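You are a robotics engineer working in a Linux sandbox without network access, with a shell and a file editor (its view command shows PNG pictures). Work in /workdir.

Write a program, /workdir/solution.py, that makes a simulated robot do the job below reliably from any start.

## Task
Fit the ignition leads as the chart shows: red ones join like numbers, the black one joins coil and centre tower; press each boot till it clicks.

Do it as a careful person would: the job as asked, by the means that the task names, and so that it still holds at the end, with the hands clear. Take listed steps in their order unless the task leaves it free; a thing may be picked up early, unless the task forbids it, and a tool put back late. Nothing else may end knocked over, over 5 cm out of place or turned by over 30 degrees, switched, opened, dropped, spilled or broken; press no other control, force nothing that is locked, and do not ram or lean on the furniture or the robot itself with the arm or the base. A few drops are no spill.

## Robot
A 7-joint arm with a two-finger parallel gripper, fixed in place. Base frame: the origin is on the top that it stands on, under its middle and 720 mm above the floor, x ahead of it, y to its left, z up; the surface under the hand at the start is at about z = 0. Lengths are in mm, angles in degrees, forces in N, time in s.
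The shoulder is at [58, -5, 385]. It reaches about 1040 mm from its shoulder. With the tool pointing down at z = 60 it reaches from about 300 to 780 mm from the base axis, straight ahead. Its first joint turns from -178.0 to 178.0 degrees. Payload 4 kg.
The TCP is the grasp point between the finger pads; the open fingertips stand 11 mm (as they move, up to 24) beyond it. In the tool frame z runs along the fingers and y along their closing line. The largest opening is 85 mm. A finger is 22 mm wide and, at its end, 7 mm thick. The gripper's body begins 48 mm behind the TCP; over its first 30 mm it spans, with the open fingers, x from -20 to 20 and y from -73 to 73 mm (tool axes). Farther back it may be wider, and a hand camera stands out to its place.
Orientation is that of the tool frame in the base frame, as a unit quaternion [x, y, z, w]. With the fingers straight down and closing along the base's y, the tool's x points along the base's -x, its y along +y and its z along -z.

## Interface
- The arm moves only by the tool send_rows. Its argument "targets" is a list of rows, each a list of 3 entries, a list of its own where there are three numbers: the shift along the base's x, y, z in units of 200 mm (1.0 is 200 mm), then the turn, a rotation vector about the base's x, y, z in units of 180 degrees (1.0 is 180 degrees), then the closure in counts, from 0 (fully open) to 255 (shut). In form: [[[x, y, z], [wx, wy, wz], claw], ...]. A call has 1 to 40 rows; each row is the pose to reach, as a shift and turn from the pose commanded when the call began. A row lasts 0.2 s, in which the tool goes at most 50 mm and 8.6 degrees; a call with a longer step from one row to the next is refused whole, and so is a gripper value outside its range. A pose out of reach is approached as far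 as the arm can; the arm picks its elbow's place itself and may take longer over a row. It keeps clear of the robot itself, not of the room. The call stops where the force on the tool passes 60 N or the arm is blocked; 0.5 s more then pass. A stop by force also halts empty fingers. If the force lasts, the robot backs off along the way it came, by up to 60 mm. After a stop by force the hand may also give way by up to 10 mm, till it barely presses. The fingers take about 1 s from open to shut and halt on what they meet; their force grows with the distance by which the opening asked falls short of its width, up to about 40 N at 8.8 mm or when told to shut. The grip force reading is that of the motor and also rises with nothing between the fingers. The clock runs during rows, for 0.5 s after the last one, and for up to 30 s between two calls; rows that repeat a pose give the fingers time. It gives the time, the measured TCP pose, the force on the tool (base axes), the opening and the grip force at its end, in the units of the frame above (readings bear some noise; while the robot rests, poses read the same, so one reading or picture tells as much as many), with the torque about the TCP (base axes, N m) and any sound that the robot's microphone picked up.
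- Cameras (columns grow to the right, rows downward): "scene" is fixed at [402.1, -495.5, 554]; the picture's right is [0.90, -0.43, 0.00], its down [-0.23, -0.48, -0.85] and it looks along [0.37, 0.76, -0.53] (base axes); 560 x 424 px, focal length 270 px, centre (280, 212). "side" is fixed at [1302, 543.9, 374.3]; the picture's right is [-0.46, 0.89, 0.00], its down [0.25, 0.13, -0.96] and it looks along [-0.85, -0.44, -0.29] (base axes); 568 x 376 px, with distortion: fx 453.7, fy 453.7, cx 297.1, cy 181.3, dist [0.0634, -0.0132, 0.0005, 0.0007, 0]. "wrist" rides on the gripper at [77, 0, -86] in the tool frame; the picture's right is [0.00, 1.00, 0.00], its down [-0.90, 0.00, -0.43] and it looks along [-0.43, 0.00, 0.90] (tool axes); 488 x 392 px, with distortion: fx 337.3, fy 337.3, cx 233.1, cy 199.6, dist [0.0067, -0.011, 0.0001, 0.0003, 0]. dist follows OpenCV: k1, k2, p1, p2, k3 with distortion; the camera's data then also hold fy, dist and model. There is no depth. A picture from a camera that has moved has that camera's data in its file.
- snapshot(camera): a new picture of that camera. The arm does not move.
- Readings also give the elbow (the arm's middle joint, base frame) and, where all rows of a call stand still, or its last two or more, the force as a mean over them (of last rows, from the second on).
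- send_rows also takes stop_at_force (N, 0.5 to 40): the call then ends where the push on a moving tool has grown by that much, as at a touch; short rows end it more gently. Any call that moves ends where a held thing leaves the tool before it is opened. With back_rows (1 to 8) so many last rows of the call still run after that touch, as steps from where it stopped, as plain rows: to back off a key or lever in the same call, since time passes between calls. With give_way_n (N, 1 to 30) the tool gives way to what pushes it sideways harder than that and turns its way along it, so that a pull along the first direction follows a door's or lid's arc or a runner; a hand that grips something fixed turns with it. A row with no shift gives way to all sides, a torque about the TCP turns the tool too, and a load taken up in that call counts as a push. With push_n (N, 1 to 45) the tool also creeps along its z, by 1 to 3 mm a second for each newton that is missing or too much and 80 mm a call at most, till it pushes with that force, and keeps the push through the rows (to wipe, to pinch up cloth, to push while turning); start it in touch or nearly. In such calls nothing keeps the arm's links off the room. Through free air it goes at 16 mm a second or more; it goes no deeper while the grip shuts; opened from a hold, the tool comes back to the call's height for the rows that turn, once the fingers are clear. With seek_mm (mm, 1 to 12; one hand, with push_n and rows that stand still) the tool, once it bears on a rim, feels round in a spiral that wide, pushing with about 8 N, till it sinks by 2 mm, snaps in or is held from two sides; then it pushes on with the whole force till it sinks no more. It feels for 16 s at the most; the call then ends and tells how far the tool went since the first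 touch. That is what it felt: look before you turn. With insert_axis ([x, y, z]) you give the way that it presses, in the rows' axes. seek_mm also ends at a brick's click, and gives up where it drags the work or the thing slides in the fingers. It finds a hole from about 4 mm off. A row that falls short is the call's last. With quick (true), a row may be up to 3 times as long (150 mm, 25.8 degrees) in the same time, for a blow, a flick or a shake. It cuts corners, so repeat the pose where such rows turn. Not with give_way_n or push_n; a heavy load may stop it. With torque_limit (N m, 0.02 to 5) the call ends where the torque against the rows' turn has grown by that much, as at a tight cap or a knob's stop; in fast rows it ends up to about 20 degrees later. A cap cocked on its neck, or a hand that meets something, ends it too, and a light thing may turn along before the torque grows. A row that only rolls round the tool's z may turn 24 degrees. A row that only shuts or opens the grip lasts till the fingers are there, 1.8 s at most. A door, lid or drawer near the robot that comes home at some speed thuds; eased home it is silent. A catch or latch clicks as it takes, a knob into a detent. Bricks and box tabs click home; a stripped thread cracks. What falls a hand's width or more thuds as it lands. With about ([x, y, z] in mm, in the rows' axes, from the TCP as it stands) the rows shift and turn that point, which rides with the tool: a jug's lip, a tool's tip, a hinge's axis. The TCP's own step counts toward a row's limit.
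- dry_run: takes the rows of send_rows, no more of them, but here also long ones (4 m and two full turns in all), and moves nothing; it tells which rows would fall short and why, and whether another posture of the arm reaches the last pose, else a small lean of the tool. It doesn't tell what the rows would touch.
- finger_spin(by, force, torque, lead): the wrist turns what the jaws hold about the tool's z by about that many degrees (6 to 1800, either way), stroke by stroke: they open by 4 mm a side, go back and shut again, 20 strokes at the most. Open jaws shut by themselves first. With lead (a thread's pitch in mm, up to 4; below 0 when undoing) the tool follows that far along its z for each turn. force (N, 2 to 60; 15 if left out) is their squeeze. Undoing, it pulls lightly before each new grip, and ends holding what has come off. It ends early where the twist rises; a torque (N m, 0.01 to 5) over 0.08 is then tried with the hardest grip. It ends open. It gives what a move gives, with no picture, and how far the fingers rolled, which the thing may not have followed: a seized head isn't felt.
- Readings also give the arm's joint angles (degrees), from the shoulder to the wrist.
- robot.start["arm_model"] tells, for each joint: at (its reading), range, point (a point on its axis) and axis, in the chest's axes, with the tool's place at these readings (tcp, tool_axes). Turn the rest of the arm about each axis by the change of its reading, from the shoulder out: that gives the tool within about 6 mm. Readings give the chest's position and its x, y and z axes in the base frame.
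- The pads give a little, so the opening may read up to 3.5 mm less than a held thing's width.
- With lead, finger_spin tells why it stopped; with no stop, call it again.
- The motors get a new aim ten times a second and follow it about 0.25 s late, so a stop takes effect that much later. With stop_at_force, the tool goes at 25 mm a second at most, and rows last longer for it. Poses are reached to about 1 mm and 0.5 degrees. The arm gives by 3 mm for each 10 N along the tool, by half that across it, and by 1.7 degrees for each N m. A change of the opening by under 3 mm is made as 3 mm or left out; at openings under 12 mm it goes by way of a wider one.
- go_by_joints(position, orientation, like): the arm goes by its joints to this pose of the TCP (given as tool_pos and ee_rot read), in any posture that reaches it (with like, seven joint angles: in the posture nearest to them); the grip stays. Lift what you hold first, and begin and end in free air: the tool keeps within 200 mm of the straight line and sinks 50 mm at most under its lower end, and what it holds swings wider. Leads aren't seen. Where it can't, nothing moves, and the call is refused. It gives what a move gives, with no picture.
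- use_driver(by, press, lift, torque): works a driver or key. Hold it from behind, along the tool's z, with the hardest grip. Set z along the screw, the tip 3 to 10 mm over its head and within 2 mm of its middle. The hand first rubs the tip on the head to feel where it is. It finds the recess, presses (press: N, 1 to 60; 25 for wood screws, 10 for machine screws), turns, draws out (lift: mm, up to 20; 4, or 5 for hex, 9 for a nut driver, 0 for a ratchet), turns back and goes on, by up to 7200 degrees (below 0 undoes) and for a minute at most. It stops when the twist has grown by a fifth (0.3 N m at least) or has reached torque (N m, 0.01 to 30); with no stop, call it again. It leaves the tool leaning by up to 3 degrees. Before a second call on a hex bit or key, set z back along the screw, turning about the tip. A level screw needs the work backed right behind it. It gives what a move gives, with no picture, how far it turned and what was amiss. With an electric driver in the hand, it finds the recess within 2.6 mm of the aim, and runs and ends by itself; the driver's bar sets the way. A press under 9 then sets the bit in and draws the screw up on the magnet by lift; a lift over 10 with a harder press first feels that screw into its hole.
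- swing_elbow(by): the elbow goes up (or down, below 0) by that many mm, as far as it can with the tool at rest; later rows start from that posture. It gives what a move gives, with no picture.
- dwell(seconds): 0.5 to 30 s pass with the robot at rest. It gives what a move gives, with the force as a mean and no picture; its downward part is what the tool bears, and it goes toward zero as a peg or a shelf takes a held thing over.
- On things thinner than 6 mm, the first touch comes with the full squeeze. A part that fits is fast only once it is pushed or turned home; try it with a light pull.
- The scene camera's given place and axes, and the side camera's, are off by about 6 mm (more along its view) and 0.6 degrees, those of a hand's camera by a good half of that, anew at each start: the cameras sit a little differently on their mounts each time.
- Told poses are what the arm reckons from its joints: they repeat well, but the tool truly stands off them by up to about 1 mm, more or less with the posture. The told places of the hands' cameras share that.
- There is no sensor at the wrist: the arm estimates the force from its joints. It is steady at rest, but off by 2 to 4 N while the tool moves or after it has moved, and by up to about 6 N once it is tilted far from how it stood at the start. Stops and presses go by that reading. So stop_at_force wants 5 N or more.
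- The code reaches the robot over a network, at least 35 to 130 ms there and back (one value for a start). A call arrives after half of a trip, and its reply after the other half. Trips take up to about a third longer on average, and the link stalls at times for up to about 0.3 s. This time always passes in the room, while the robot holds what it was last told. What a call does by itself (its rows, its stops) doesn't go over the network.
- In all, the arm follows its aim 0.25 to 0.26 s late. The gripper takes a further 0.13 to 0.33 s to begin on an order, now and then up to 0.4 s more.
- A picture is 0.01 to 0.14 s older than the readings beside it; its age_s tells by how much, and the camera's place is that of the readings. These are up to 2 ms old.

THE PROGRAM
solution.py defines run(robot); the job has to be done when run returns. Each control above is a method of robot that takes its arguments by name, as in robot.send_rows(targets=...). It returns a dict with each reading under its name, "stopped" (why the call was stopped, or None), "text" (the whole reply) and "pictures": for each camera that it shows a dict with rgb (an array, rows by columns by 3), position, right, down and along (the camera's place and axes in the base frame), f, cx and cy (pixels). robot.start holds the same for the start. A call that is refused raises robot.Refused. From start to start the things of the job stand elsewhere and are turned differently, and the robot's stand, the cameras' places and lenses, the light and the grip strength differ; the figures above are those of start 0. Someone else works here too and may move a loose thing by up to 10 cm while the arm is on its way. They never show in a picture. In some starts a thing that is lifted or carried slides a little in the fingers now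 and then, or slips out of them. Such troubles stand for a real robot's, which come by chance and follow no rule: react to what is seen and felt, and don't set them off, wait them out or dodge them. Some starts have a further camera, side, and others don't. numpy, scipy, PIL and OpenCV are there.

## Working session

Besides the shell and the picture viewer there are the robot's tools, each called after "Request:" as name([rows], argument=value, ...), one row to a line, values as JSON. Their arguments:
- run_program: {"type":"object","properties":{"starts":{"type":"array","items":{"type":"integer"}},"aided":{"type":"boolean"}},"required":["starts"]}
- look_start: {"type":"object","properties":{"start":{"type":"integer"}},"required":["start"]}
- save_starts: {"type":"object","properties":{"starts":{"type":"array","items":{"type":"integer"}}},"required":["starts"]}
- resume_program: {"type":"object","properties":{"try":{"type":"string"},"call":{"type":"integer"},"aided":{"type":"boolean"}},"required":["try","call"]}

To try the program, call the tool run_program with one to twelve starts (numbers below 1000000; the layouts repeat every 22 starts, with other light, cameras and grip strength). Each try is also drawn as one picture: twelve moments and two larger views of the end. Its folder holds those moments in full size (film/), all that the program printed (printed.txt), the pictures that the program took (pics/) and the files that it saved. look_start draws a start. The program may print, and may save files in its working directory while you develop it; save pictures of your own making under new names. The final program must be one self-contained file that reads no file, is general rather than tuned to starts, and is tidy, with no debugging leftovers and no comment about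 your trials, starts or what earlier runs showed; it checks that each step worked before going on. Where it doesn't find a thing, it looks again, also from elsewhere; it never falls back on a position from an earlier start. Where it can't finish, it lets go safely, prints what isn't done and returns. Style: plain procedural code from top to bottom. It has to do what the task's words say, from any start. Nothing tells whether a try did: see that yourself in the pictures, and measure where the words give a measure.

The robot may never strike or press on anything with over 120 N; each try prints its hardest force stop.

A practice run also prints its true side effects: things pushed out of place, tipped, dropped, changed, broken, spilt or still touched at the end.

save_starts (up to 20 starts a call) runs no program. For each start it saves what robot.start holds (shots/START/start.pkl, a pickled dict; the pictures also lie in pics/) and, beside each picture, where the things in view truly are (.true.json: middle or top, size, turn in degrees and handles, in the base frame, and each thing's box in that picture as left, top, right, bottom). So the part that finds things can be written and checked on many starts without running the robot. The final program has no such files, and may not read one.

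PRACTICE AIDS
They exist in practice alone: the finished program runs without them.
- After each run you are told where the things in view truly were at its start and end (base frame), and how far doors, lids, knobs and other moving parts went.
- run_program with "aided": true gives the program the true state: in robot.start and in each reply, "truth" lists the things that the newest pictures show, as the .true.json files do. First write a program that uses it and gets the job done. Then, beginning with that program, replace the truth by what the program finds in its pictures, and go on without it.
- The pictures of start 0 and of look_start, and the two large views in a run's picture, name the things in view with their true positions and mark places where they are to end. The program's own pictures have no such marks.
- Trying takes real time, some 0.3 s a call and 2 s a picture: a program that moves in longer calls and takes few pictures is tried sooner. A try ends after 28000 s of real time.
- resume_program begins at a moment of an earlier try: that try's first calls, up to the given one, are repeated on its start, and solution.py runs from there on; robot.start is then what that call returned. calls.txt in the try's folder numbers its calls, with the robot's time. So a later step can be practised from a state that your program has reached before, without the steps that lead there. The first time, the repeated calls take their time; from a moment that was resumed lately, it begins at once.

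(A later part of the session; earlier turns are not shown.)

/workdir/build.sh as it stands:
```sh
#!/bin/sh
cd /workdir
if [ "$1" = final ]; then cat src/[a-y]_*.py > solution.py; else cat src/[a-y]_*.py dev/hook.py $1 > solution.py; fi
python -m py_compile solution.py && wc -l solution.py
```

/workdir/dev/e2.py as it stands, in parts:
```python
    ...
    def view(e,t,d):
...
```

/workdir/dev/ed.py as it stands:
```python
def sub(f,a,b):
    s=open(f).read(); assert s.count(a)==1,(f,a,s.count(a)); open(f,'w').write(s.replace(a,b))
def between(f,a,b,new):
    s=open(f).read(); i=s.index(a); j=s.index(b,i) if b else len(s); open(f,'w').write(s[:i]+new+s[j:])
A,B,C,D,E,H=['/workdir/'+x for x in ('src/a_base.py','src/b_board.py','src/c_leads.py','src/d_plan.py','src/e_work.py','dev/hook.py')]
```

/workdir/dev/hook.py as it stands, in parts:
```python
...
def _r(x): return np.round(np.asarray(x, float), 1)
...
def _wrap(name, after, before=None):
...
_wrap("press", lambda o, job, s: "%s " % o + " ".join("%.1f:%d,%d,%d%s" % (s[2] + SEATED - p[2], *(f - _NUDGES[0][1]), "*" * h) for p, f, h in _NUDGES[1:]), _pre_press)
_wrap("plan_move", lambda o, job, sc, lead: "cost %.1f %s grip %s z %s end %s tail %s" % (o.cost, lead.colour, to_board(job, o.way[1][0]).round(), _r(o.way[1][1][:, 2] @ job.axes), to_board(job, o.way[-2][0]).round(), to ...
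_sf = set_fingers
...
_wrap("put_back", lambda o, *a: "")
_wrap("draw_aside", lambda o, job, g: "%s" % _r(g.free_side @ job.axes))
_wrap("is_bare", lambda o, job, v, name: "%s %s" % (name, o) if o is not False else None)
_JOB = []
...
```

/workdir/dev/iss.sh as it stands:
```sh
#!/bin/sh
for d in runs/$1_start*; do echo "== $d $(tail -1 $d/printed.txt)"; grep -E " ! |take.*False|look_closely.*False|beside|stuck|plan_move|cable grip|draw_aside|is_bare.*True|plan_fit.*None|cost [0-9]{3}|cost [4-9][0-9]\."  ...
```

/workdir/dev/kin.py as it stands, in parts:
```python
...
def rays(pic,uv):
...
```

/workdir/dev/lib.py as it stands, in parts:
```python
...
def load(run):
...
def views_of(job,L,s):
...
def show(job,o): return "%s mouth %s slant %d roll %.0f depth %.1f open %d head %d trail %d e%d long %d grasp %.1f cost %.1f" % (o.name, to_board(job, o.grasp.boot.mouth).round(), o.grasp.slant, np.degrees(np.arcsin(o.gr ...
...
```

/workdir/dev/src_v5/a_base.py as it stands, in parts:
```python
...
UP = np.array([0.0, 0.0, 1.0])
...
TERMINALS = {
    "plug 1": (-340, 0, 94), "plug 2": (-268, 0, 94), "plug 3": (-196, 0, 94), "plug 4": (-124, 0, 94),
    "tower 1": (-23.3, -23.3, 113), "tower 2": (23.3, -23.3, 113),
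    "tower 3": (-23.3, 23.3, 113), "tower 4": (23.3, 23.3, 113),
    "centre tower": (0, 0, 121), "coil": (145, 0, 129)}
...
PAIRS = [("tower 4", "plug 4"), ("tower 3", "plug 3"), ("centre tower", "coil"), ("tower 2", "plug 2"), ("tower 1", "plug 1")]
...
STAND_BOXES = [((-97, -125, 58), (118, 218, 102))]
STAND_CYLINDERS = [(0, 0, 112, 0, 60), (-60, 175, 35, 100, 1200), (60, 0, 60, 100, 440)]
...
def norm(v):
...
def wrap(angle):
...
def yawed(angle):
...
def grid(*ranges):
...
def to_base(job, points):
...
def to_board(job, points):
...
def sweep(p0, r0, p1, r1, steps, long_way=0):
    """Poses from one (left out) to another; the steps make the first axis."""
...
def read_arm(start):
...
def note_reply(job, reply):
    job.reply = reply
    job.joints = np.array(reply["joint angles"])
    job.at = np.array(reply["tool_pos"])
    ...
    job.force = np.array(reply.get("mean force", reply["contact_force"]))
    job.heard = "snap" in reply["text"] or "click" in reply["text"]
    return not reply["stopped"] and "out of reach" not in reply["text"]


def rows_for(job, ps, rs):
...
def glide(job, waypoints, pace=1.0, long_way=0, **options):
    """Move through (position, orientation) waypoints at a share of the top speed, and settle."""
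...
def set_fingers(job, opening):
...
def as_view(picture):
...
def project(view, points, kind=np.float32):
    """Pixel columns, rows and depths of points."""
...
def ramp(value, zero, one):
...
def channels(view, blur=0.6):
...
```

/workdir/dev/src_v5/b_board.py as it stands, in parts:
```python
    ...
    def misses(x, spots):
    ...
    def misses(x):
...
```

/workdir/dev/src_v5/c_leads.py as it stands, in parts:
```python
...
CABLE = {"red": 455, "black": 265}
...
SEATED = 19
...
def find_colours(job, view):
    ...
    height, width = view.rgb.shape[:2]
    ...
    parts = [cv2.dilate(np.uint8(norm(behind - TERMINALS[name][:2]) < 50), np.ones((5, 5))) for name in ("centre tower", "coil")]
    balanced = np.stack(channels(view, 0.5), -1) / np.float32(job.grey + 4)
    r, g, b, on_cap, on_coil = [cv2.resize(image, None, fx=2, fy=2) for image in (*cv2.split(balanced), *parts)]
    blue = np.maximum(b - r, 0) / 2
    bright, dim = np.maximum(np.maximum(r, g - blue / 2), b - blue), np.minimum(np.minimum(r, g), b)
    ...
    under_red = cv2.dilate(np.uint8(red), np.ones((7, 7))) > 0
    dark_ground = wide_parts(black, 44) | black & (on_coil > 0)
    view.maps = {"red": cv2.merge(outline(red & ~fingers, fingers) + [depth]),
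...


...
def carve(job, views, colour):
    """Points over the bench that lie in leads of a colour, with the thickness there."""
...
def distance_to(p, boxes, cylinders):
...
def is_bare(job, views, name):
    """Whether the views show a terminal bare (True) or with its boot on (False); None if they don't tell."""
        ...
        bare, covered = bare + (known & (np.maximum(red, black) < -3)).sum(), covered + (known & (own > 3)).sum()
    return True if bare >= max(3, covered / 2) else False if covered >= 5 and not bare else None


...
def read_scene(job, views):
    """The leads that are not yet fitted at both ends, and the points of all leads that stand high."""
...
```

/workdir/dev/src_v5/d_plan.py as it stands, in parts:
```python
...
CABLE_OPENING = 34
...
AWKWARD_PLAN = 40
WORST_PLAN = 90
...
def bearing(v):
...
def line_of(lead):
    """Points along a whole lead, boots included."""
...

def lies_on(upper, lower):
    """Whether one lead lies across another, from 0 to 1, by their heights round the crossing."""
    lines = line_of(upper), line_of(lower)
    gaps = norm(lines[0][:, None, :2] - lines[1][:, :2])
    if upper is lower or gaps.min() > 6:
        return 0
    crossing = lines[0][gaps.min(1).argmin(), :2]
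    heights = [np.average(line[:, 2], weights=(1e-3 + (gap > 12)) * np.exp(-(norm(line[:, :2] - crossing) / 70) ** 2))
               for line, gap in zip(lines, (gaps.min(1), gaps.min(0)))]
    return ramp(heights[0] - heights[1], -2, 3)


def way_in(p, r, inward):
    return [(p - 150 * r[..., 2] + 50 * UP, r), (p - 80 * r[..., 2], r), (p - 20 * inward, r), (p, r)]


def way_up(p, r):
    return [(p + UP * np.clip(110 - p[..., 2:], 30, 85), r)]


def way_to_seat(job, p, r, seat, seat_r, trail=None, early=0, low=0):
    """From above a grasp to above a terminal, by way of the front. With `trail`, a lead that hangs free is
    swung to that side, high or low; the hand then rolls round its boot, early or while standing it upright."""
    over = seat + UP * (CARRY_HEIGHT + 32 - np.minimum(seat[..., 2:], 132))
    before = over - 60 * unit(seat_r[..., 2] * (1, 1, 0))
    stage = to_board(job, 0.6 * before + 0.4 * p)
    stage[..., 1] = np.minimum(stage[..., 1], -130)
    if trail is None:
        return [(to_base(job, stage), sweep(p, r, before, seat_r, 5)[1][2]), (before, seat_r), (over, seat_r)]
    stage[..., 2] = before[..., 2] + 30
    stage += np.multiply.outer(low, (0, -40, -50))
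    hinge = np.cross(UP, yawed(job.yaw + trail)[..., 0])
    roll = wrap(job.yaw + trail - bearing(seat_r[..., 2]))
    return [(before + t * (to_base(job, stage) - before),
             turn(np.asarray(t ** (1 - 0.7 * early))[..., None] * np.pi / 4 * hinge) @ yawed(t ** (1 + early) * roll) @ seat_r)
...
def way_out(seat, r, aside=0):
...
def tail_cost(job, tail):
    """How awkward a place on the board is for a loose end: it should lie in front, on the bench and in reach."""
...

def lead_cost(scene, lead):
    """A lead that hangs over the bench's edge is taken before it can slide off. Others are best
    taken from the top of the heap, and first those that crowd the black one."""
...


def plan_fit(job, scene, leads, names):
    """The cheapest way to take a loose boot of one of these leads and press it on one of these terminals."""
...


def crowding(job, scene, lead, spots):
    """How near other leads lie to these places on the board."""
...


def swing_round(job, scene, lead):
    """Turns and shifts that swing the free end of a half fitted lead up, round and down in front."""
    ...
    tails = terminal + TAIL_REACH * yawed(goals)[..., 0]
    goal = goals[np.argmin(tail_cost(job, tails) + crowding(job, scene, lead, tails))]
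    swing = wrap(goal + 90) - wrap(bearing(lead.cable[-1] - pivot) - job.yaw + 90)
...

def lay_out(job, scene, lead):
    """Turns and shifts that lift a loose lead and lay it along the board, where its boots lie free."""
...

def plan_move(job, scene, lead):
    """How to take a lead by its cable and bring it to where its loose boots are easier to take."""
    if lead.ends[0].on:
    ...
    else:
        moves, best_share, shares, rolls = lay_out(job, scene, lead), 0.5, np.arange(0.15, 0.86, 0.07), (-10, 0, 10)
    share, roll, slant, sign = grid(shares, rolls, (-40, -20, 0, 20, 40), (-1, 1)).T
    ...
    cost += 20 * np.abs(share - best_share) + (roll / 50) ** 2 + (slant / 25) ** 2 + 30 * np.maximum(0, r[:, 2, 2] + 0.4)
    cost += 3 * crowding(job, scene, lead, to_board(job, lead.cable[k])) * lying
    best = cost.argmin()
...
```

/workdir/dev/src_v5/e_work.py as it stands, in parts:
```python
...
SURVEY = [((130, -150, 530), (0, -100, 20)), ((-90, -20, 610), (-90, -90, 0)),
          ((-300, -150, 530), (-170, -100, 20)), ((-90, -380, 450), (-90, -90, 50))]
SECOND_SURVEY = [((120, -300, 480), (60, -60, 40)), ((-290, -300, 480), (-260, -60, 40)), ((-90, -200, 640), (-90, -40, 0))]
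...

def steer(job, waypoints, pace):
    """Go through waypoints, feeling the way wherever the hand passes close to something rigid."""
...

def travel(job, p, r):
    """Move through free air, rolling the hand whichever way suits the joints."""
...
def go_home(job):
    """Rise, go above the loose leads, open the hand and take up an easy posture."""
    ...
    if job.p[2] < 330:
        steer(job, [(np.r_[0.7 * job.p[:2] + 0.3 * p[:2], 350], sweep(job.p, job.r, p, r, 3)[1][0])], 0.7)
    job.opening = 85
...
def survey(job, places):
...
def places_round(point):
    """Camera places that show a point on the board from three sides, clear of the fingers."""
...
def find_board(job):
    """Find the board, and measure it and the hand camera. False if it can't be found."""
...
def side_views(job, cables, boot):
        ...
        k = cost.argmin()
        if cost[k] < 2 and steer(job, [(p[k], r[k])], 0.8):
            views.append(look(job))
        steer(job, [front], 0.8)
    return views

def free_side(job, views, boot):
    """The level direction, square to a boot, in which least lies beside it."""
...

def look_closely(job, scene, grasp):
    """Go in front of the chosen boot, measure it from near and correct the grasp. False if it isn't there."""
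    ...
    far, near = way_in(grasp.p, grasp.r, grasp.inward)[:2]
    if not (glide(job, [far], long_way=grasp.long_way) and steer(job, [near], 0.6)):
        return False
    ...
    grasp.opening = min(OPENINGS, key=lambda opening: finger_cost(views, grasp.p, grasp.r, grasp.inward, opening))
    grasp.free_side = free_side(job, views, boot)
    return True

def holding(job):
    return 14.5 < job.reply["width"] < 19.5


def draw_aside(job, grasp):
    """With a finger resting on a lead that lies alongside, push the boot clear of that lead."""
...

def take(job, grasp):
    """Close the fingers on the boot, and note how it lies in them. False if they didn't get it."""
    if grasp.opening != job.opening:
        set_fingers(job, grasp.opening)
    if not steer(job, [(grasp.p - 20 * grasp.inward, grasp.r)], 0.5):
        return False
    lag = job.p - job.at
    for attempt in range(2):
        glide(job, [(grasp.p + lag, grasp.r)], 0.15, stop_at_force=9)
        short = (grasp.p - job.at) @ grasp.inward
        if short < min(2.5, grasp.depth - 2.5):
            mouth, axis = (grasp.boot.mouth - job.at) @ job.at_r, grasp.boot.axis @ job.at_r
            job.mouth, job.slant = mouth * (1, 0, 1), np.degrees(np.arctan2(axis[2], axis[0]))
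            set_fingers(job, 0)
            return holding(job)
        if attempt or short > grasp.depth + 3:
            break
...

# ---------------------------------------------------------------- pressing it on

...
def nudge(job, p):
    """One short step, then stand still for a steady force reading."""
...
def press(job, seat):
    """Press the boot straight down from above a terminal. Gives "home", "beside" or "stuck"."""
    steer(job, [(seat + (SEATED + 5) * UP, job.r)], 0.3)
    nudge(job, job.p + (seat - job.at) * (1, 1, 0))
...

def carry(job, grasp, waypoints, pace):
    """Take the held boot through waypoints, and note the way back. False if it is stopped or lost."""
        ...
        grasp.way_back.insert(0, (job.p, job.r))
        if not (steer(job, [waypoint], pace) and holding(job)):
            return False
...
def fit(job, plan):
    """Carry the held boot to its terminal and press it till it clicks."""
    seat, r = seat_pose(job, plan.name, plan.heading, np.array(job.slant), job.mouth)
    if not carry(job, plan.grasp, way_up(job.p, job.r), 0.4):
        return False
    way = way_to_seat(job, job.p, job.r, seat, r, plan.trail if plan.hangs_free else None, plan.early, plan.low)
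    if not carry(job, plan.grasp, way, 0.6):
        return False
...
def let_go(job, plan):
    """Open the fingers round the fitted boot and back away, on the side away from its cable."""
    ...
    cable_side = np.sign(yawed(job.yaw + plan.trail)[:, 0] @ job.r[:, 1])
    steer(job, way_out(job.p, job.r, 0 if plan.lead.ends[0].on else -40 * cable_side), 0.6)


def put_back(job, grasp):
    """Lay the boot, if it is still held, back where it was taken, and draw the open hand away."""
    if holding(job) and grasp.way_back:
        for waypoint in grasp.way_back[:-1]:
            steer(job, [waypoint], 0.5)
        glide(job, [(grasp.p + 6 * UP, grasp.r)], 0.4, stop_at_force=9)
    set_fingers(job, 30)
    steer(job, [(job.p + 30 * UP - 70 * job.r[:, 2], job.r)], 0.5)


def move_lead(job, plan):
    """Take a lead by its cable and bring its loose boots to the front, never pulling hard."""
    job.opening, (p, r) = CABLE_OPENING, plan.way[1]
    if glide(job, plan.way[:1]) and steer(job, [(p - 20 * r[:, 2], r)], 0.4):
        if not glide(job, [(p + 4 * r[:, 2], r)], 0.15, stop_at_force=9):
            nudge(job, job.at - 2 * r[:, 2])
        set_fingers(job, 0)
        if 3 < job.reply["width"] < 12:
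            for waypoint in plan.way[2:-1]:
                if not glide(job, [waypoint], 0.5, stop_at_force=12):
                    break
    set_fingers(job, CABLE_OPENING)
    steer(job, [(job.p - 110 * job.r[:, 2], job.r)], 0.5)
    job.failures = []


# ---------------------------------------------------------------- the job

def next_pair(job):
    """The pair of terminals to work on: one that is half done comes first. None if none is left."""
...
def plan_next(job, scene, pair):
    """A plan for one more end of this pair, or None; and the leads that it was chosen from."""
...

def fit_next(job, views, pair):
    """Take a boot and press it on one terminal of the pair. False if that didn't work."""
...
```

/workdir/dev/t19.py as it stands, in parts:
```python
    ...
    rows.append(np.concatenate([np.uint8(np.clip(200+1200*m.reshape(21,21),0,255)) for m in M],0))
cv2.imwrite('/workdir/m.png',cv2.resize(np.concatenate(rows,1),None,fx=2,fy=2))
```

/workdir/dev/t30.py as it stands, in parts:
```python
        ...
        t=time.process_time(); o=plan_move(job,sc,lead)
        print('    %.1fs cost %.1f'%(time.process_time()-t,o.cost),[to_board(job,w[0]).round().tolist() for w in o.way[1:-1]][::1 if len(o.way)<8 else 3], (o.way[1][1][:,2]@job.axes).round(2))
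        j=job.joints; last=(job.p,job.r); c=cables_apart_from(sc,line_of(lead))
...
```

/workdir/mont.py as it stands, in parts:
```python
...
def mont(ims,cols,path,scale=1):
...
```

```bash
cd /workdir; cat > dev/e6.py <<'EOF'
exec(open('dev/ed.py').read())
# ---- perception
sub(C,'''    balanced = np.stack(channels(view, 0.5), -1) / np.float32(job.grey + 4)
    r, g, b, on_cap, on_coil = [cv2.resize(image, None, fx=2, fy=2) for image in (*cv2.split(balanced), *parts)]
''','''    levels = [view.eye + rays * (z - view.eye[2]) / np.minimum(rays[..., 2:], -0.01) for z in (20, 60, 100)]
    parts[1] |= distance_to(np.array(levels), STAND_BOXES, STAND_CYLINDERS).min(0) < 10
    balanced = np.stack(channels(view, 0.5), -1) / np.float32(job.grey + 4)
    r, g, b, on_cap, on_dark_part = [cv2.resize(image, None, fx=2, fy=2) for image in (*cv2.split(balanced), *parts)]
''')
sub(C,"black & (on_coil > 0)","black & (on_dark_part > 0)")
sub(C,"return True if bare >= max(3, covered / 2)","return True if bare >= max(2, covered / 2)")
# ---- base
sub(A,'''    job.heard = "snap" in reply["text"] or "click" in reply["text"]
''','''    job.heard = "snap" in reply["text"] or "click" in reply["text"]
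    if "pop" in reply["text"]:
        job.in_doubt |= job.clicked
''')
# ---- planner
between(D,"def lies_on(","def way_in(",'''def lies_on(upper, lower):
    """Whether one lead lies across another, from 0 to 1, by their heights round the crossing."""
    lines = line_of(upper), line_of(lower)
    offsets = lines[0][:, None] - lines[1]
    gaps = norm(offsets[..., :2])
    if upper is lower or gaps.min() > 6:
        return 0
    if lower.ends[0].on:
        i, j = np.unravel_index(np.where(gaps <= 6, norm(offsets), 999).argmin(), gaps.shape)
        return float(lines[0][i, 2] > max(10, lines[1][j, 2] - 4))
    crossing = lines[0][gaps.min(1).argmin(), :2]
    heights = [np.average(line[:, 2], weights=(1e-3 + (gap > 12)) * np.exp(-(norm(line[:, :2] - crossing) / 70) ** 2))
               for line, gap in zip(lines, (gaps.min(1), gaps.min(0)))]
    return ramp(heights[0] - heights[1], -2, 3)


def lead_in_way(job, scene, lead):
    """A loose lead that has to be laid aside first, or None: one that lies over the engine, where the next
    boot would pin it, or the topmost of those across this lead, which would be dragged along with it."""
    loose, top = [other for other in scene.leads if not other.ends[0].on], lead
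    for other in loose:
        _, v, z = to_board(job, other.cable).T
        if np.count_nonzero((z > 42) & (np.abs(v) < 62)) > 2:
            return other
    for _ in loose if lead else ():
        top = next((other for other in loose if lies_on(other, top) > 0.9), top)
    return None if top is lead else top


def lines_besides(scene, lead):
    return np.concatenate([line_of(other) for other in scene.leads if other is not lead] + [[(9999, 0, 0)]])


''')
between(D,"def lead_cost(","def plan_fit(",'''def lead_cost(scene, lead, boot):
    """A lead that hangs over the bench's edge is taken before it can slide off. Others are best taken from the
    top of the heap, first those that crowd the black one, and not by a boot that has a cable tight alongside."""
    beside = cKDTree(lines_besides(scene, lead)).query(boot.mouth - np.outer(np.arange(0, 45, 5), boot.axis))[0]
    cost = 45 * ramp(beside.mean(), 14.5, 11.5)
    if lead.ends[0].on:
        return cost
    if np.count_nonzero(lead.cable[:, 2] < -12) > 3 and lead.ends[0].score > 0.7:
        return cost - 100
    cost += 8 * (len(lead.ends) < 2) + 25 * sum(lies_on(other, lead) for other in scene.leads)
    for other in scene.leads:
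        if other.colour == "black" and other is not lead:
            gaps = [norm(line_of(lead) - end.mouth + 25 * end.axis).min() for end in other.ends]
            cost -= 5 * lies_on(lead, other) + 7 * ramp(np.array(gaps), 40, 20).sum()
    return cost


''')
sub(D,"lead_cost(scene, lead)\n","lead_cost(scene, lead, boot)\n")
between(D,"def crowding(","def swing_round(",'''def crowding(job, lines, spots):
    """How near these lines lie to places on the board, seen from above."""
    return np.maximum(0, 5 - cKDTree(lines[:, :2]).query(to_base(job, spots)[..., :2])[0] / 10)


''')
sub(D,"crowding(job, scene, lead, tails)","crowding(job, lines_besides(scene, lead), tails)")
between(D,"def lay_out(","def plan_move(",'''def lay_out(job, scene, lead, wanted):
    """Turns and shifts that lift a loose lead and lay it along the board, where its boots lie free and it is
    clear of the lead that is wanted next."""
    middle = lead.cable[len(lead.cable) // 2]
    u, v, angle = grid(np.arange(-230, 1, 15), np.arange(-220, -109, 10), np.arange(-12, 13, 4)).T
    goals = np.c_[u, v, np.full(len(u), 4)]
    lines = goals + np.multiply.outer(np.linspace(-1, 1, 19) * (CABLE[lead.colour] / 2 + 40), yawed(angle)[..., 0])
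    crowded = crowding(job, lines_besides(scene, lead), lines)
    cost = tail_cost(job, lines[[0, -1]]).sum(0) + crowded[[0, 1, -2, -1]].sum(0) / 2 + crowded.mean(0) + (angle / 10) ** 2
    if wanted and wanted is not lead:
        cost += 1.5 * crowding(job, line_of(wanted), lines).max(0) ** 2
    k = np.argmin(cost + 9 * (norm(to_base(job, goals) - middle) < 40))
    goal, r = to_base(job, goals[k]), yawed(wrap(2 * (job.yaw + angle[k] - bearing(lead.cable[-1] - lead.cable[0]))) / 2)
    high = max(middle[2], 4) + 70
    return [(np.eye(3), 70 * UP), (r, goal + (high - 4) * UP - r @ middle), (r, goal + 8 * UP - r @ middle)]


''')
sub(D,'''def plan_move(job, scene, lead):
    """How to take a lead by its cable and bring it to where its loose boots are easier to take."""''','''def plan_move(job, scene, lead, wanted):
    """How to take a lead by its cable and bring it out of the wanted one's way, to where its boots are easy to take."""''')
sub(D,"lay_out(job, scene, lead), 0.5","lay_out(job, scene, lead, wanted), 0.5")
sub(D,"crowding(job, scene, lead, to_board(job, lead.cable[k]))","crowding(job, lines_besides(scene, lead), to_board(job, lead.cable[k]))")
# ---- work
between(E,"def steer(","def travel(",'''def steer(job, waypoints, force=20, long_way=0):
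    """Go slowly through waypoints near the work. False if the hand meets something."""
    return all(glide(job, [waypoint], 0.5, long_way, stop_at_force=force) for waypoint in waypoints)


def withdraw(job, waypoints):
    """Bring the empty hand out from among the leads. Where it catches on one, go back and try a way beside it."""
    start, (p, r) = (job.p, job.r), waypoints[-1]
    if steer(job, waypoints, 12):
        return
    for aside in (40 * r[:, 1], -40 * r[:, 1], to_base(job, (0, -90, 0)) - job.origin):
        steer(job, [start], 12)
        if steer(job, [(start[0] + aside, start[1]), (p + aside, r)], 12):
            return
    steer(job, [(p, r)], 40)


''')
sub(E,"steer(job, [(np.r_[0.7 * job.p[:2] + 0.3 * p[:2], 350], sweep(job.p, job.r, p, r, 3)[1][0])], 0.7)",
      "withdraw(job, [(np.r_[0.7 * job.p[:2] + 0.3 * p[:2], 350], sweep(job.p, job.r, p, r, 3)[1][0])])")
sub(E,"steer(job, [(p[k], r[k])], 0.8)","steer(job, [(p[k], r[k])])")
sub(E,"steer(job, [front], 0.8)","steer(job, [front])")
between(E,"def free_side(","def look_closely(","")
sub(E,"if not (glide(job, [far], long_way=grasp.long_way) and steer(job, [near], 0.6)):","if not (steer(job, [far], long_way=grasp.long_way) and steer(job, [near])):")
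sub(E,"    grasp.free_side = free_side(job, views, boot)\n","")
sub(E,"14.5 < job.reply[\"width\"] < 19.5","14.5 < job.reply[\"width\"] < 18.7")
between(E,"def draw_aside(","# ---------------------------------------------------------------- pressing",'''def take(job, grasp):
    """Close the fingers on the boot, and note how it lies in them. False if they didn't get it, and it alone."""
    if grasp.opening != job.opening:
        set_fingers(job, grasp.opening)
    if not steer(job, [(grasp.p - 20 * grasp.inward, grasp.r)]):
        return False
    glide(job, [(grasp.p + job.p - job.at, grasp.r)], 0.15, stop_at_force=9)
    if (grasp.p - job.at) @ grasp.inward > min(2.5, grasp.depth - 2.5):
        return False
    mouth, axis = (grasp.boot.mouth - job.at) @ job.at_r, grasp.boot.axis @ job.at_r
    job.mouth, job.slant = mouth * (1, 0, 1), np.degrees(np.arctan2(axis[2], axis[0]))
    set_fingers(job, 0)
    return holding(job)


''')
sub(E,"steer(job, [(seat + (SEATED + 5) * UP, job.r)], 0.3)","steer(job, [(seat + (SEATED + 5) * UP, job.r)])")
sub(E,"def carry(job, grasp, waypoints, pace):","def carry(job, grasp, waypoints):")
sub(E,"steer(job, [waypoint], pace) and holding","steer(job, [waypoint]) and holding")
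sub(E,"way_up(job.p, job.r), 0.4)","way_up(job.p, job.r))")
sub(E,"plan.grasp, way, 0.6)","plan.grasp, way)")
sub(E,"steer(job, way_out(job.p, job.r, 0 if plan.lead.ends[0].on else -40 * cable_side), 0.6)","withdraw(job, way_out(job.p, job.r, 0 if plan.lead.ends[0].on else -40 * cable_side))")
between(E,"def put_back(","# ---------------------------------------------------------------- the job",'''def put_back(job, grasp):
    """Lay the boot, if it is still held, back where it was taken, and draw the open hand away."""
    if holding(job) and grasp.way_back:
        steer(job, grasp.way_back[:-1])
        steer(job, [(grasp.p + 6 * UP, grasp.r)], 9)
    set_fingers(job, 30)
    withdraw(job, [(job.p + 30 * UP - 70 * job.r[:, 2], job.r)])


def move_lead(job, plan):
    """Take a lead by its cable and bring it to the front. If it snags on the engine, put it back."""
    job.opening, (p, r) = CABLE_OPENING, plan.way[1]
    if steer(job, [plan.way[0], (p - 20 * r[:, 2], r)]):
        if not glide(job, [(p + 4 * r[:, 2], r)], 0.15, stop_at_force=9):
            nudge(job, job.at - 2 * r[:, 2])
        set_fingers(job, 0)
        for k in range(2, len(plan.way) - 1) if 3 < job.reply["width"] < 12 else ():
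            if not steer(job, [plan.way[k]], 12):
                if to_board(job, job.at)[1] > -80:
                    steer(job, plan.way[k - 1:0:-1], 12)
                break
    set_fingers(job, CABLE_OPENING)
    withdraw(job, [(job.p - 110 * job.r[:, 2], job.r)])
    job.failures = []


''')
between(E,"def fit_next(",None,'''def look_again(job, views, places):
    views = views + survey(job, places)
    go_home(job)
    return views


def check_boots(job, views):
    """Note which terminals have their boots on. Those in doubt are looked at from more sides."""
    for name in sorted(job.clicked):
        bare = is_bare(job, views, name)
        if bare is None and name in job.in_doubt:
            bare = is_bare(job, look_again(job, views, places_round(TERMINALS[name])), name)
        if bare is not None:
            job.fitted = job.fitted - {name} if bare else job.fitted | {name}
            job.in_doubt.discard(name)


def all_seen(job, scene):
    """Whether every lead that is still to be fitted has been traced well from end to end."""
    return sum(len(lead.ends) == 2 and lead.cost < 150 for lead in scene.leads) == sum(not job.fitted >= set(pair) for pair in PAIRS)


def fit_next(job, views, pair):
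    """Take a boot and press it on one terminal of the pair, or else clear the way. True if a boot was fitted."""
    scene = read_scene(job, views)
    plan, leads = plan_next(job, scene, pair)
    places = [] if all_seen(job, scene) else SECOND_SURVEY
    if plan and (plan.cost > AWKWARD_PLAN or plan.grasp.boot.score < 0.65 or job.misses[pair] > 1):
        places = places + places_round(to_board(job, plan.grasp.boot.mouth))
    elif leads and not plan:
        places = places + places_round(to_board(job, leads[0].cable[-1]))
    if places:
        scene = read_scene(job, look_again(job, views, places))
        plan, leads = plan_next(job, scene, pair)
    cost, wanted = (plan.cost, plan.lead) if plan else (np.inf, leads[0] if leads else None)
    just_moved = job.misses[pair] and not job.failures
    awkward = cost > (WORST_PLAN if just_moved else AWKWARD_PLAN) and (plan or job.misses[pair])
    in_way = lead_in_way(job, scene, wanted) if job.misses[pair] < 6 else None
    for lead, limit in ((in_way, WORST_PLAN), (awkward and wanted, min(cost, WORST_PLAN))):
        move = lead and plan_move(job, scene, lead, wanted)
        if move and move.cost < limit:
            move_lead(job, move)
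            return False
    if cost > WORST_PLAN:
        return False
    if look_closely(job, scene, plan.grasp) and take(job, plan.grasp) and fit(job, plan):
        for names in (job.clicked, job.fitted, job.in_doubt):
            names.add(plan.name)
        job.failures, job.misses[pair] = [], 0
        let_go(job, plan)
        return True
    job.failures.append(plan.grasp)
    put_back(job, plan.grasp)
    return False


def run(robot):
    job = SimpleNamespace(robot=robot, arm=read_arm(robot.start), opening=85, clicked=set(), fitted=set(), in_doubt=set(),
                          failures=[], misses=dict.fromkeys(PAIRS, 0))
    note_reply(job, robot.start)
    job.p, job.r = job.at, job.at_r
    camera = as_view(robot.start["pictures"]["wrist"])
    job.camera_p, job.camera_r = job.r.T @ (camera.eye - job.p), job.r.T @ camera.axes
    if not find_board(job):
        print("Not done: the engine board wasn't found, so no lead is fitted.")
        return
    for _ in range(50):
        go_home(job)
        views = survey(job, SURVEY)
        if not next_pair(job):
            job.in_doubt |= job.clicked
        check_boots(job, views)
        pair = next_pair(job)
        if not pair:
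            break
        if not fit_next(job, views, pair):
            job.misses[pair] += 1
    go_home(job)
    missing, unseen = sorted(set(TERMINALS) - job.fitted), sorted(job.in_doubt & job.fitted)
    if missing:
        print("Not done: no boot is fitted on " + ", ".join(missing) + ".")
    if unseen:
        print("Not sure: a boot clicked on " + ", ".join(unseen) + ", but it couldn't be seen there.")
    if not missing and not unseen:
        print("All five leads are fitted.")
''')
sub(H,'_wrap("draw_aside", lambda o, job, g: "%s" % _r(g.free_side @ job.axes))\n','''_wrap("lead_in_way", lambda o, job, sc, l: o and "%s %s" % (o.colour, [to_board(job, e.mouth).round() for e in o.ends]))
_wrap("look_again", lambda o, job, v, places: "%d" % len(places))
''')
sub(H,'lambda o, job, sc, lead: "cost','lambda o, job, sc, lead, wanted: "cost')
EOF
python dev/e6.py && ./build.sh; sed -i 's/plan_move|cable grip|draw_aside/plan_move|cable grip|lead_in_way/' dev/iss.sh; cat dev/t30.py
cat > dev/t36.py <<'EOF'
from lib import *
ims=[]
for run,ks in eval(sys.argv[1]):
    job,L,S=load(run); SS=[x for x in S if x['kind']=='scene']; job.misses=dict.fromkeys(PAIRS,0)
    for k in ks:
        V=views_of(job,L,SS[k]); t=time.process_time(); sc=read_scene(job,V)
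        print(run,k,'views',len(V),'high',len(sc.high),'all seen',all_seen(job,sc),['%s %.0f'%(l.colour,l.cost) for l in sc.leads],'%.1fs'%(time.process_time()-t))
        plan,leads=plan_next(job,sc,next_pair(job)); print('    ',plan and show(job,plan))
        wanted=plan.lead if plan else leads[0] if leads else None
        w=lead_in_way(job,sc,wanted); lead=w or (plan and plan.cost>AWKWARD_PLAN and wanted)
        im=np.full((330,520,3),255,np.uint8); px=lambda p: np.int32(np.c_[(to_board(job,p)[:,0]+600)/2,(150-to_board(job,p)[:,1])/2])
        cv2.rectangle(im,(97,44),(405,106),(200,200,255),1)
        for l in sc.leads:
            col=(0,0,0) if l.colour=='black' else (255,0,0)
            cv2.polylines(im,[px(l.cable)],False,(255,0,255) if l is wanted else col,2)
            for e in l.ends: cv2.polylines(im,[px(np.array([e.mouth,e.mouth-50*e.axis]))],False,col,6)
        if lead:
            m=plan_move(job,sc,lead,wanted); print('     move','in way' if w else 'awkward',lead.colour,'cost %.1f'%m.cost,'grip',to_board(job,m.way[1][0]).round(),'z',m.way[1][1][:,2]@job.axes,'end',to_board(job,m.way[-2][0]).round())
            (p0,r0),(p1,r1)=m.way[1],m.way[-2]; ln=np.concatenate([[lead.ends[0].mouth],lead.cable,[lead.ends[-1].mouth][:len(lead.ends)-1] or lead.cable[-1:]])
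            cv2.polylines(im,[px((ln-p0)@r0@r1.T+p1)],False,(0,160,0),2); cv2.circle(im,tuple(int(x) for x in px(p0[None])[0]),5,(0,0,255),2)
        cv2.putText(im,'%s %d'%(run,k),(4,16),0,.5,(0,0,0),1); ims.append(im[:260])
mont(ims,3,'/workdir/m.png',1)
EOF
cd dev; export OMP_NUM_THREADS=1 OPENBLAS_NUM_THREADS=1; python t36.py "[('021_start144',[0,1,2,4,5]),('021_start166',[2,5,6,7]),('021_start153',[0,4,5,6]),('019_start56',[2,3])]"
```

```text
1502 solution.py
from lib import *
for run,k in eval(sys.argv[1]):
    job,L,S=load(run); SS=[x for x in S if x['kind']=='scene']; job.misses=dict.fromkeys(PAIRS,0)
    V=views_of(job,L,SS[k]); sc=read_scene(job,V)
    p,leads=plan_next(job,sc,next_pair(job)); print(run,k,p and show(job,p))
    for lead in leads:
        t=time.process_time(); o=plan_move(job,sc,lead)
        print('    %.1fs cost %.1f'%(time.process_time()-t,o.cost),[to_board(job,w[0]).round().tolist() for w in o.way[1:-1]][::1 if len(o.way)<8 else 3], (o.way[1][1][:,2]@job.axes).round(2))
        j=job.joints; last=(job.p,job.r); c=cables_apart_from(sc,line_of(lead))
        for k,w in enumerate(o.way if len(leads)==1 and not lead.ends[0].on else []):
            ps,rs=trail_of(last,[(w[0][None],w[1][None])],14); last=w
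            j,room,links=follow(job.arm,j,ps,rs); cen,rad=hand_at(w[0],w[1],34); gap=room_round(job,cen)-rad
            print('       leg %d hand %.1f rigid %.1f arm %.0f low %.0f room %.0f %s'%(k,hand_cost(job,c,ps,rs,34,1).max(),hand_cost(job,NO_CABLES,ps,rs,34,1).max(),c.query(links)[0].min(),room_round(job,links[:,:,1:]).min(),room[0],j[0].round()),gap.argmin(),'%.1f'%gap.min())
021_start144 0 views 4 high 403 all seen True ['red 3', 'red 7', 'red 17', 'red 23', 'black 49'] 4.7s
     plug 4 mouth [-244. -263.    8.] slant 35 roll 0 depth 6.5 open 30 head 90 trail -26 e0 long 0 grasp 1.0 cost 29.3
021_start144 1 views 4 high 577 all seen True ['red -296', 'red 16', 'red 18', 'red 31', 'black 54'] 4.4s
     tower 4 mouth [ 123. -181.   10.] slant 45 roll -12 depth 6.5 open 30 head 50 trail -171 e0 long 0 grasp 12.4 cost 34.5
     move in way red cost 7.3 grip [  22. -138.   27.] z [ 0.  0. -1.] end [  -5. -220.   24.]
021_start144 2 views 4 high 1346 all seen False ['red 10', 'red 30', 'red 298', 'black 66'] 4.1s
     plug 3 mouth [-244. -263.    8.] slant 35 roll 0 depth 6.5 open 30 head 90 trail -23 e0 long 0 grasp 26.0 cost 35.9
     move in way red cost 15.6 grip [ -24. -184.   24.] z [-0.  0. -1.] end [-139. -130.   32.]
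021_start144 4 views 4 high 1353 all seen False ['red 26', 'red 192', 'black 61'] 3.7s
     centre tower mouth [203. -90.   8.] slant 25 roll -12 depth 4.5 open 30 head 70 trail -165 e1 long 0 grasp 37.9 cost 112.4
     move in way red cost 7.1 grip [-67.   3.  89.] z [ 0.2  0.  -1. ] end [ -98. -224.   29.]
021_start144 5 views 7 high 7342 all seen False ['red 29', 'red 100', 'black 291'] 6.0s
     centre tower mouth [203. -90.   8.] slant 35 roll -12 depth 4.5 open 30 head 100 trail -165 e1 long 0 grasp 25.0 cost 47.9
     move in way red cost 5.9 grip [-79.  -1.  85.] z [ 0.1  0.2 -1. ] end [ -98. -225.   29.]
021_start166 2 views 7 high 750 all seen True ['red -299', 'red 26', 'red 37', 'red 70', 'black 39'] 5.3s
     tower 4 mouth [ 111. -182.    8.] slant 25 roll -0 depth 6.5 open 30 head 50 trail -171 e0 long 0 grasp 13.4 cost 66.5
     move in way red cost 5.6 grip [  21. -137.   29.] z [ 0.  0. -1.] end [  -6. -220.   27.]
021_start166 5 views 4 high 855 all seen True ['red -335', 'red 1', 'red 17', 'black 27'] 3.7s
     tower 3 mouth [ 155. -171.    9.] slant 35 roll -12 depth 4.5 open 23 head 60 trail -172 e0 long 0 grasp 29.6 cost 37.8
     move in way red cost 0.8 grip [ -94. -193.   24.] z [-0. -0. -1.] end [-140. -170.   32.]
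021_start166 6 views 4 high 1220 all seen True ['red -5', 'red 42', 'black 27'] 3.0s
     centre tower mouth [203. -90.   8.] slant 25 roll -12 depth 4.5 open 30 head 70 trail -165 e1 long 0 grasp 38.2 cost 114.7
     move in way red cost 1.4 grip [ -95. -103.   60.] z [ 0.3  0.2 -0.9] end [-100. -162.   30.]
021_start166 7 views 7 high 18126 all seen False ['red 2', 'red 39', 'black 284'] 6.7s
     centre tower mouth [204. -90.   8.] slant 35 roll -12 depth 4.5 open 30 head 90 trail -165 e1 long 0 grasp 55.2 cost 88.6
     move in way red cost 1.4 grip [ -93. -101.   63.] z [ 0.3  0.2 -0.9] end [-100. -153.   31.]
021_start153 0 views 4 high 265 all seen True ['red -15', 'red -11', 'red -10', 'red 21', 'black 6'] 4.2s
     plug 4 mouth [-433. -252.    8.] slant 45 roll -0 depth 6.5 open 30 head 70 trail -42 e0 long 0 grasp 1.9 cost 11.8
021_start153 4 views 4 high 599 all seen True ['red -16', 'red -12', 'red 20', 'black 12'] 3.7s
     plug 3 mouth [-436.  -99.    8.] slant 45 roll -0 depth 6.5 open 30 head 90 trail -23 e0 long 0 grasp 19.6 cost 20.1
     move in way red cost 9.2 grip [ -35. -146.   29.] z [ 0. -0. -1.] end [ -81. -220.   32.]
021_start153 5 views 4 high 1269 all seen True ['red -363', 'red -11', 'red 57', 'black 5'] 3.1s
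     tower 3 mouth [ 120. -206.    8.] slant 35 roll -19 depth 6.5 open 30 head 50 trail -172 e0 long 0 grasp 1.2 cost 20.4
     move in way red cost 140.5 grip [-83. -15. 180.] z [-0.1  0.  -1. ] end [ -79. -220.   20.]
021_start153 6 views 4 high 1544 all seen True ['red -9', 'red 42', 'black 4'] 2.0s
     centre tower mouth [ 229. -118.    8.] slant 25 roll -12 depth 4.5 open 30 head 70 trail -165 e1 long 0 grasp 33.8 cost 49.8
     move in way red cost 166.1 grip [-49.  28. 159.] z [ 0.1  0.  -1. ] end [ -81. -220.   20.]
019_start56 2 views 7 high 739 all seen True ['red -296', 'red 15', 'red 21', 'red 43', 'black 46'] 5.3s
     tower 4 mouth [ 109. -192.    8.] slant 25 roll -0 depth 6.5 open 30 head 50 trail -171 e0 long 0 grasp 14.5 cost 67.8
     move in way red cost 5.6 grip [  17. -139.   29.] z [ 0.1  0.  -1. ] end [  -6. -220.   29.]
019_start56 3 views 4 high 1236 all seen True ['red -5', 'red 12', 'red 73', 'black 37'] 3.5s
     plug 3 mouth [-243. -263.    8.] slant 35 roll 0 depth 6.5 open 30 head 100 trail -23 e0 long 0 grasp 1.0 cost 12.4
     move in way red cost 3.5 grip [-85.  -8.  91.] z [-0.2  0.1 -1. ] end [ -75. -140.   45.]
```

View /workdir/m.png

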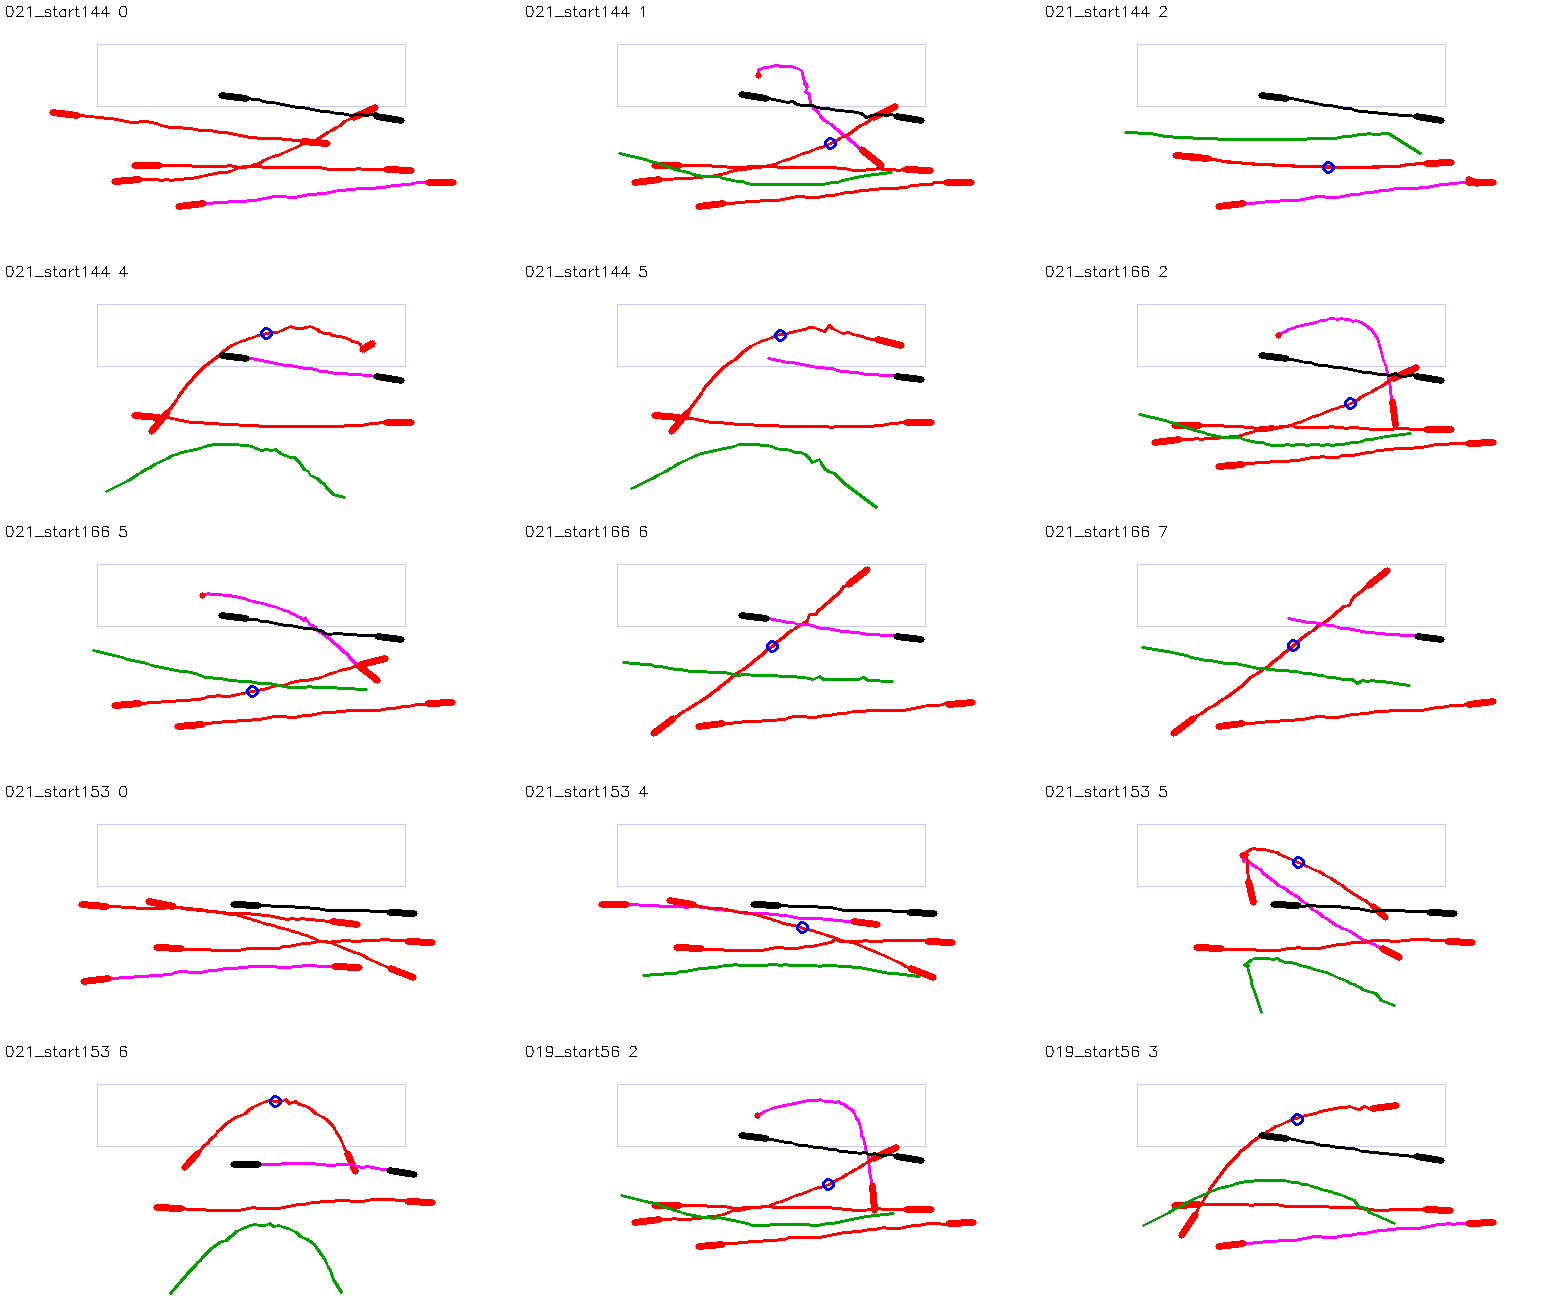

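```bash
cd /workdir/dev; export OMP_NUM_THREADS=1 OPENBLAS_NUM_THREADS=1; cat > t37.py <<'EOF'
from lib import *
ims=[]
for run,k in eval(sys.argv[1]):
    job,L,S=load(run); SS=[x for x in S if x['kind']=='scene']; V=views_of(job,L,SS[k])
    pts,th=carve(job,V,'black'); print(len(pts),pts[th>4].min(0),pts[th>4].max(0)); 
    for v in V[-3:]+V[:1]:
        im=v.rgb.copy(); m=v.maps['black']; im[(m[...,0]>0)&(m[...,1]>.99)]=(0,255,0); u=m[...,1]<=.99; im[u]=im[u]//2+np.uint8((0,0,120))
        for low,high in STAND_BOXES:
            c,r,_=project(v,grid(*zip(low,high)))
            for a,b in zip(c,r): cv2.circle(im,(int(np.clip(a,-99,999)),int(np.clip(b,-99,999))),4,(255,0,255),-1)
        ims.append(im)
mont(ims,4,'/workdir/m.png',.9)
EOF
python t37.py "[('021_start166',7),('021_start144',5)]"
```

```text
45372 [  58.8 -302.    -6.7] [621.1  84.9 374.7]
20737 [  63.9 -301.    -6.7] [621.8  75.3 374.7]
```

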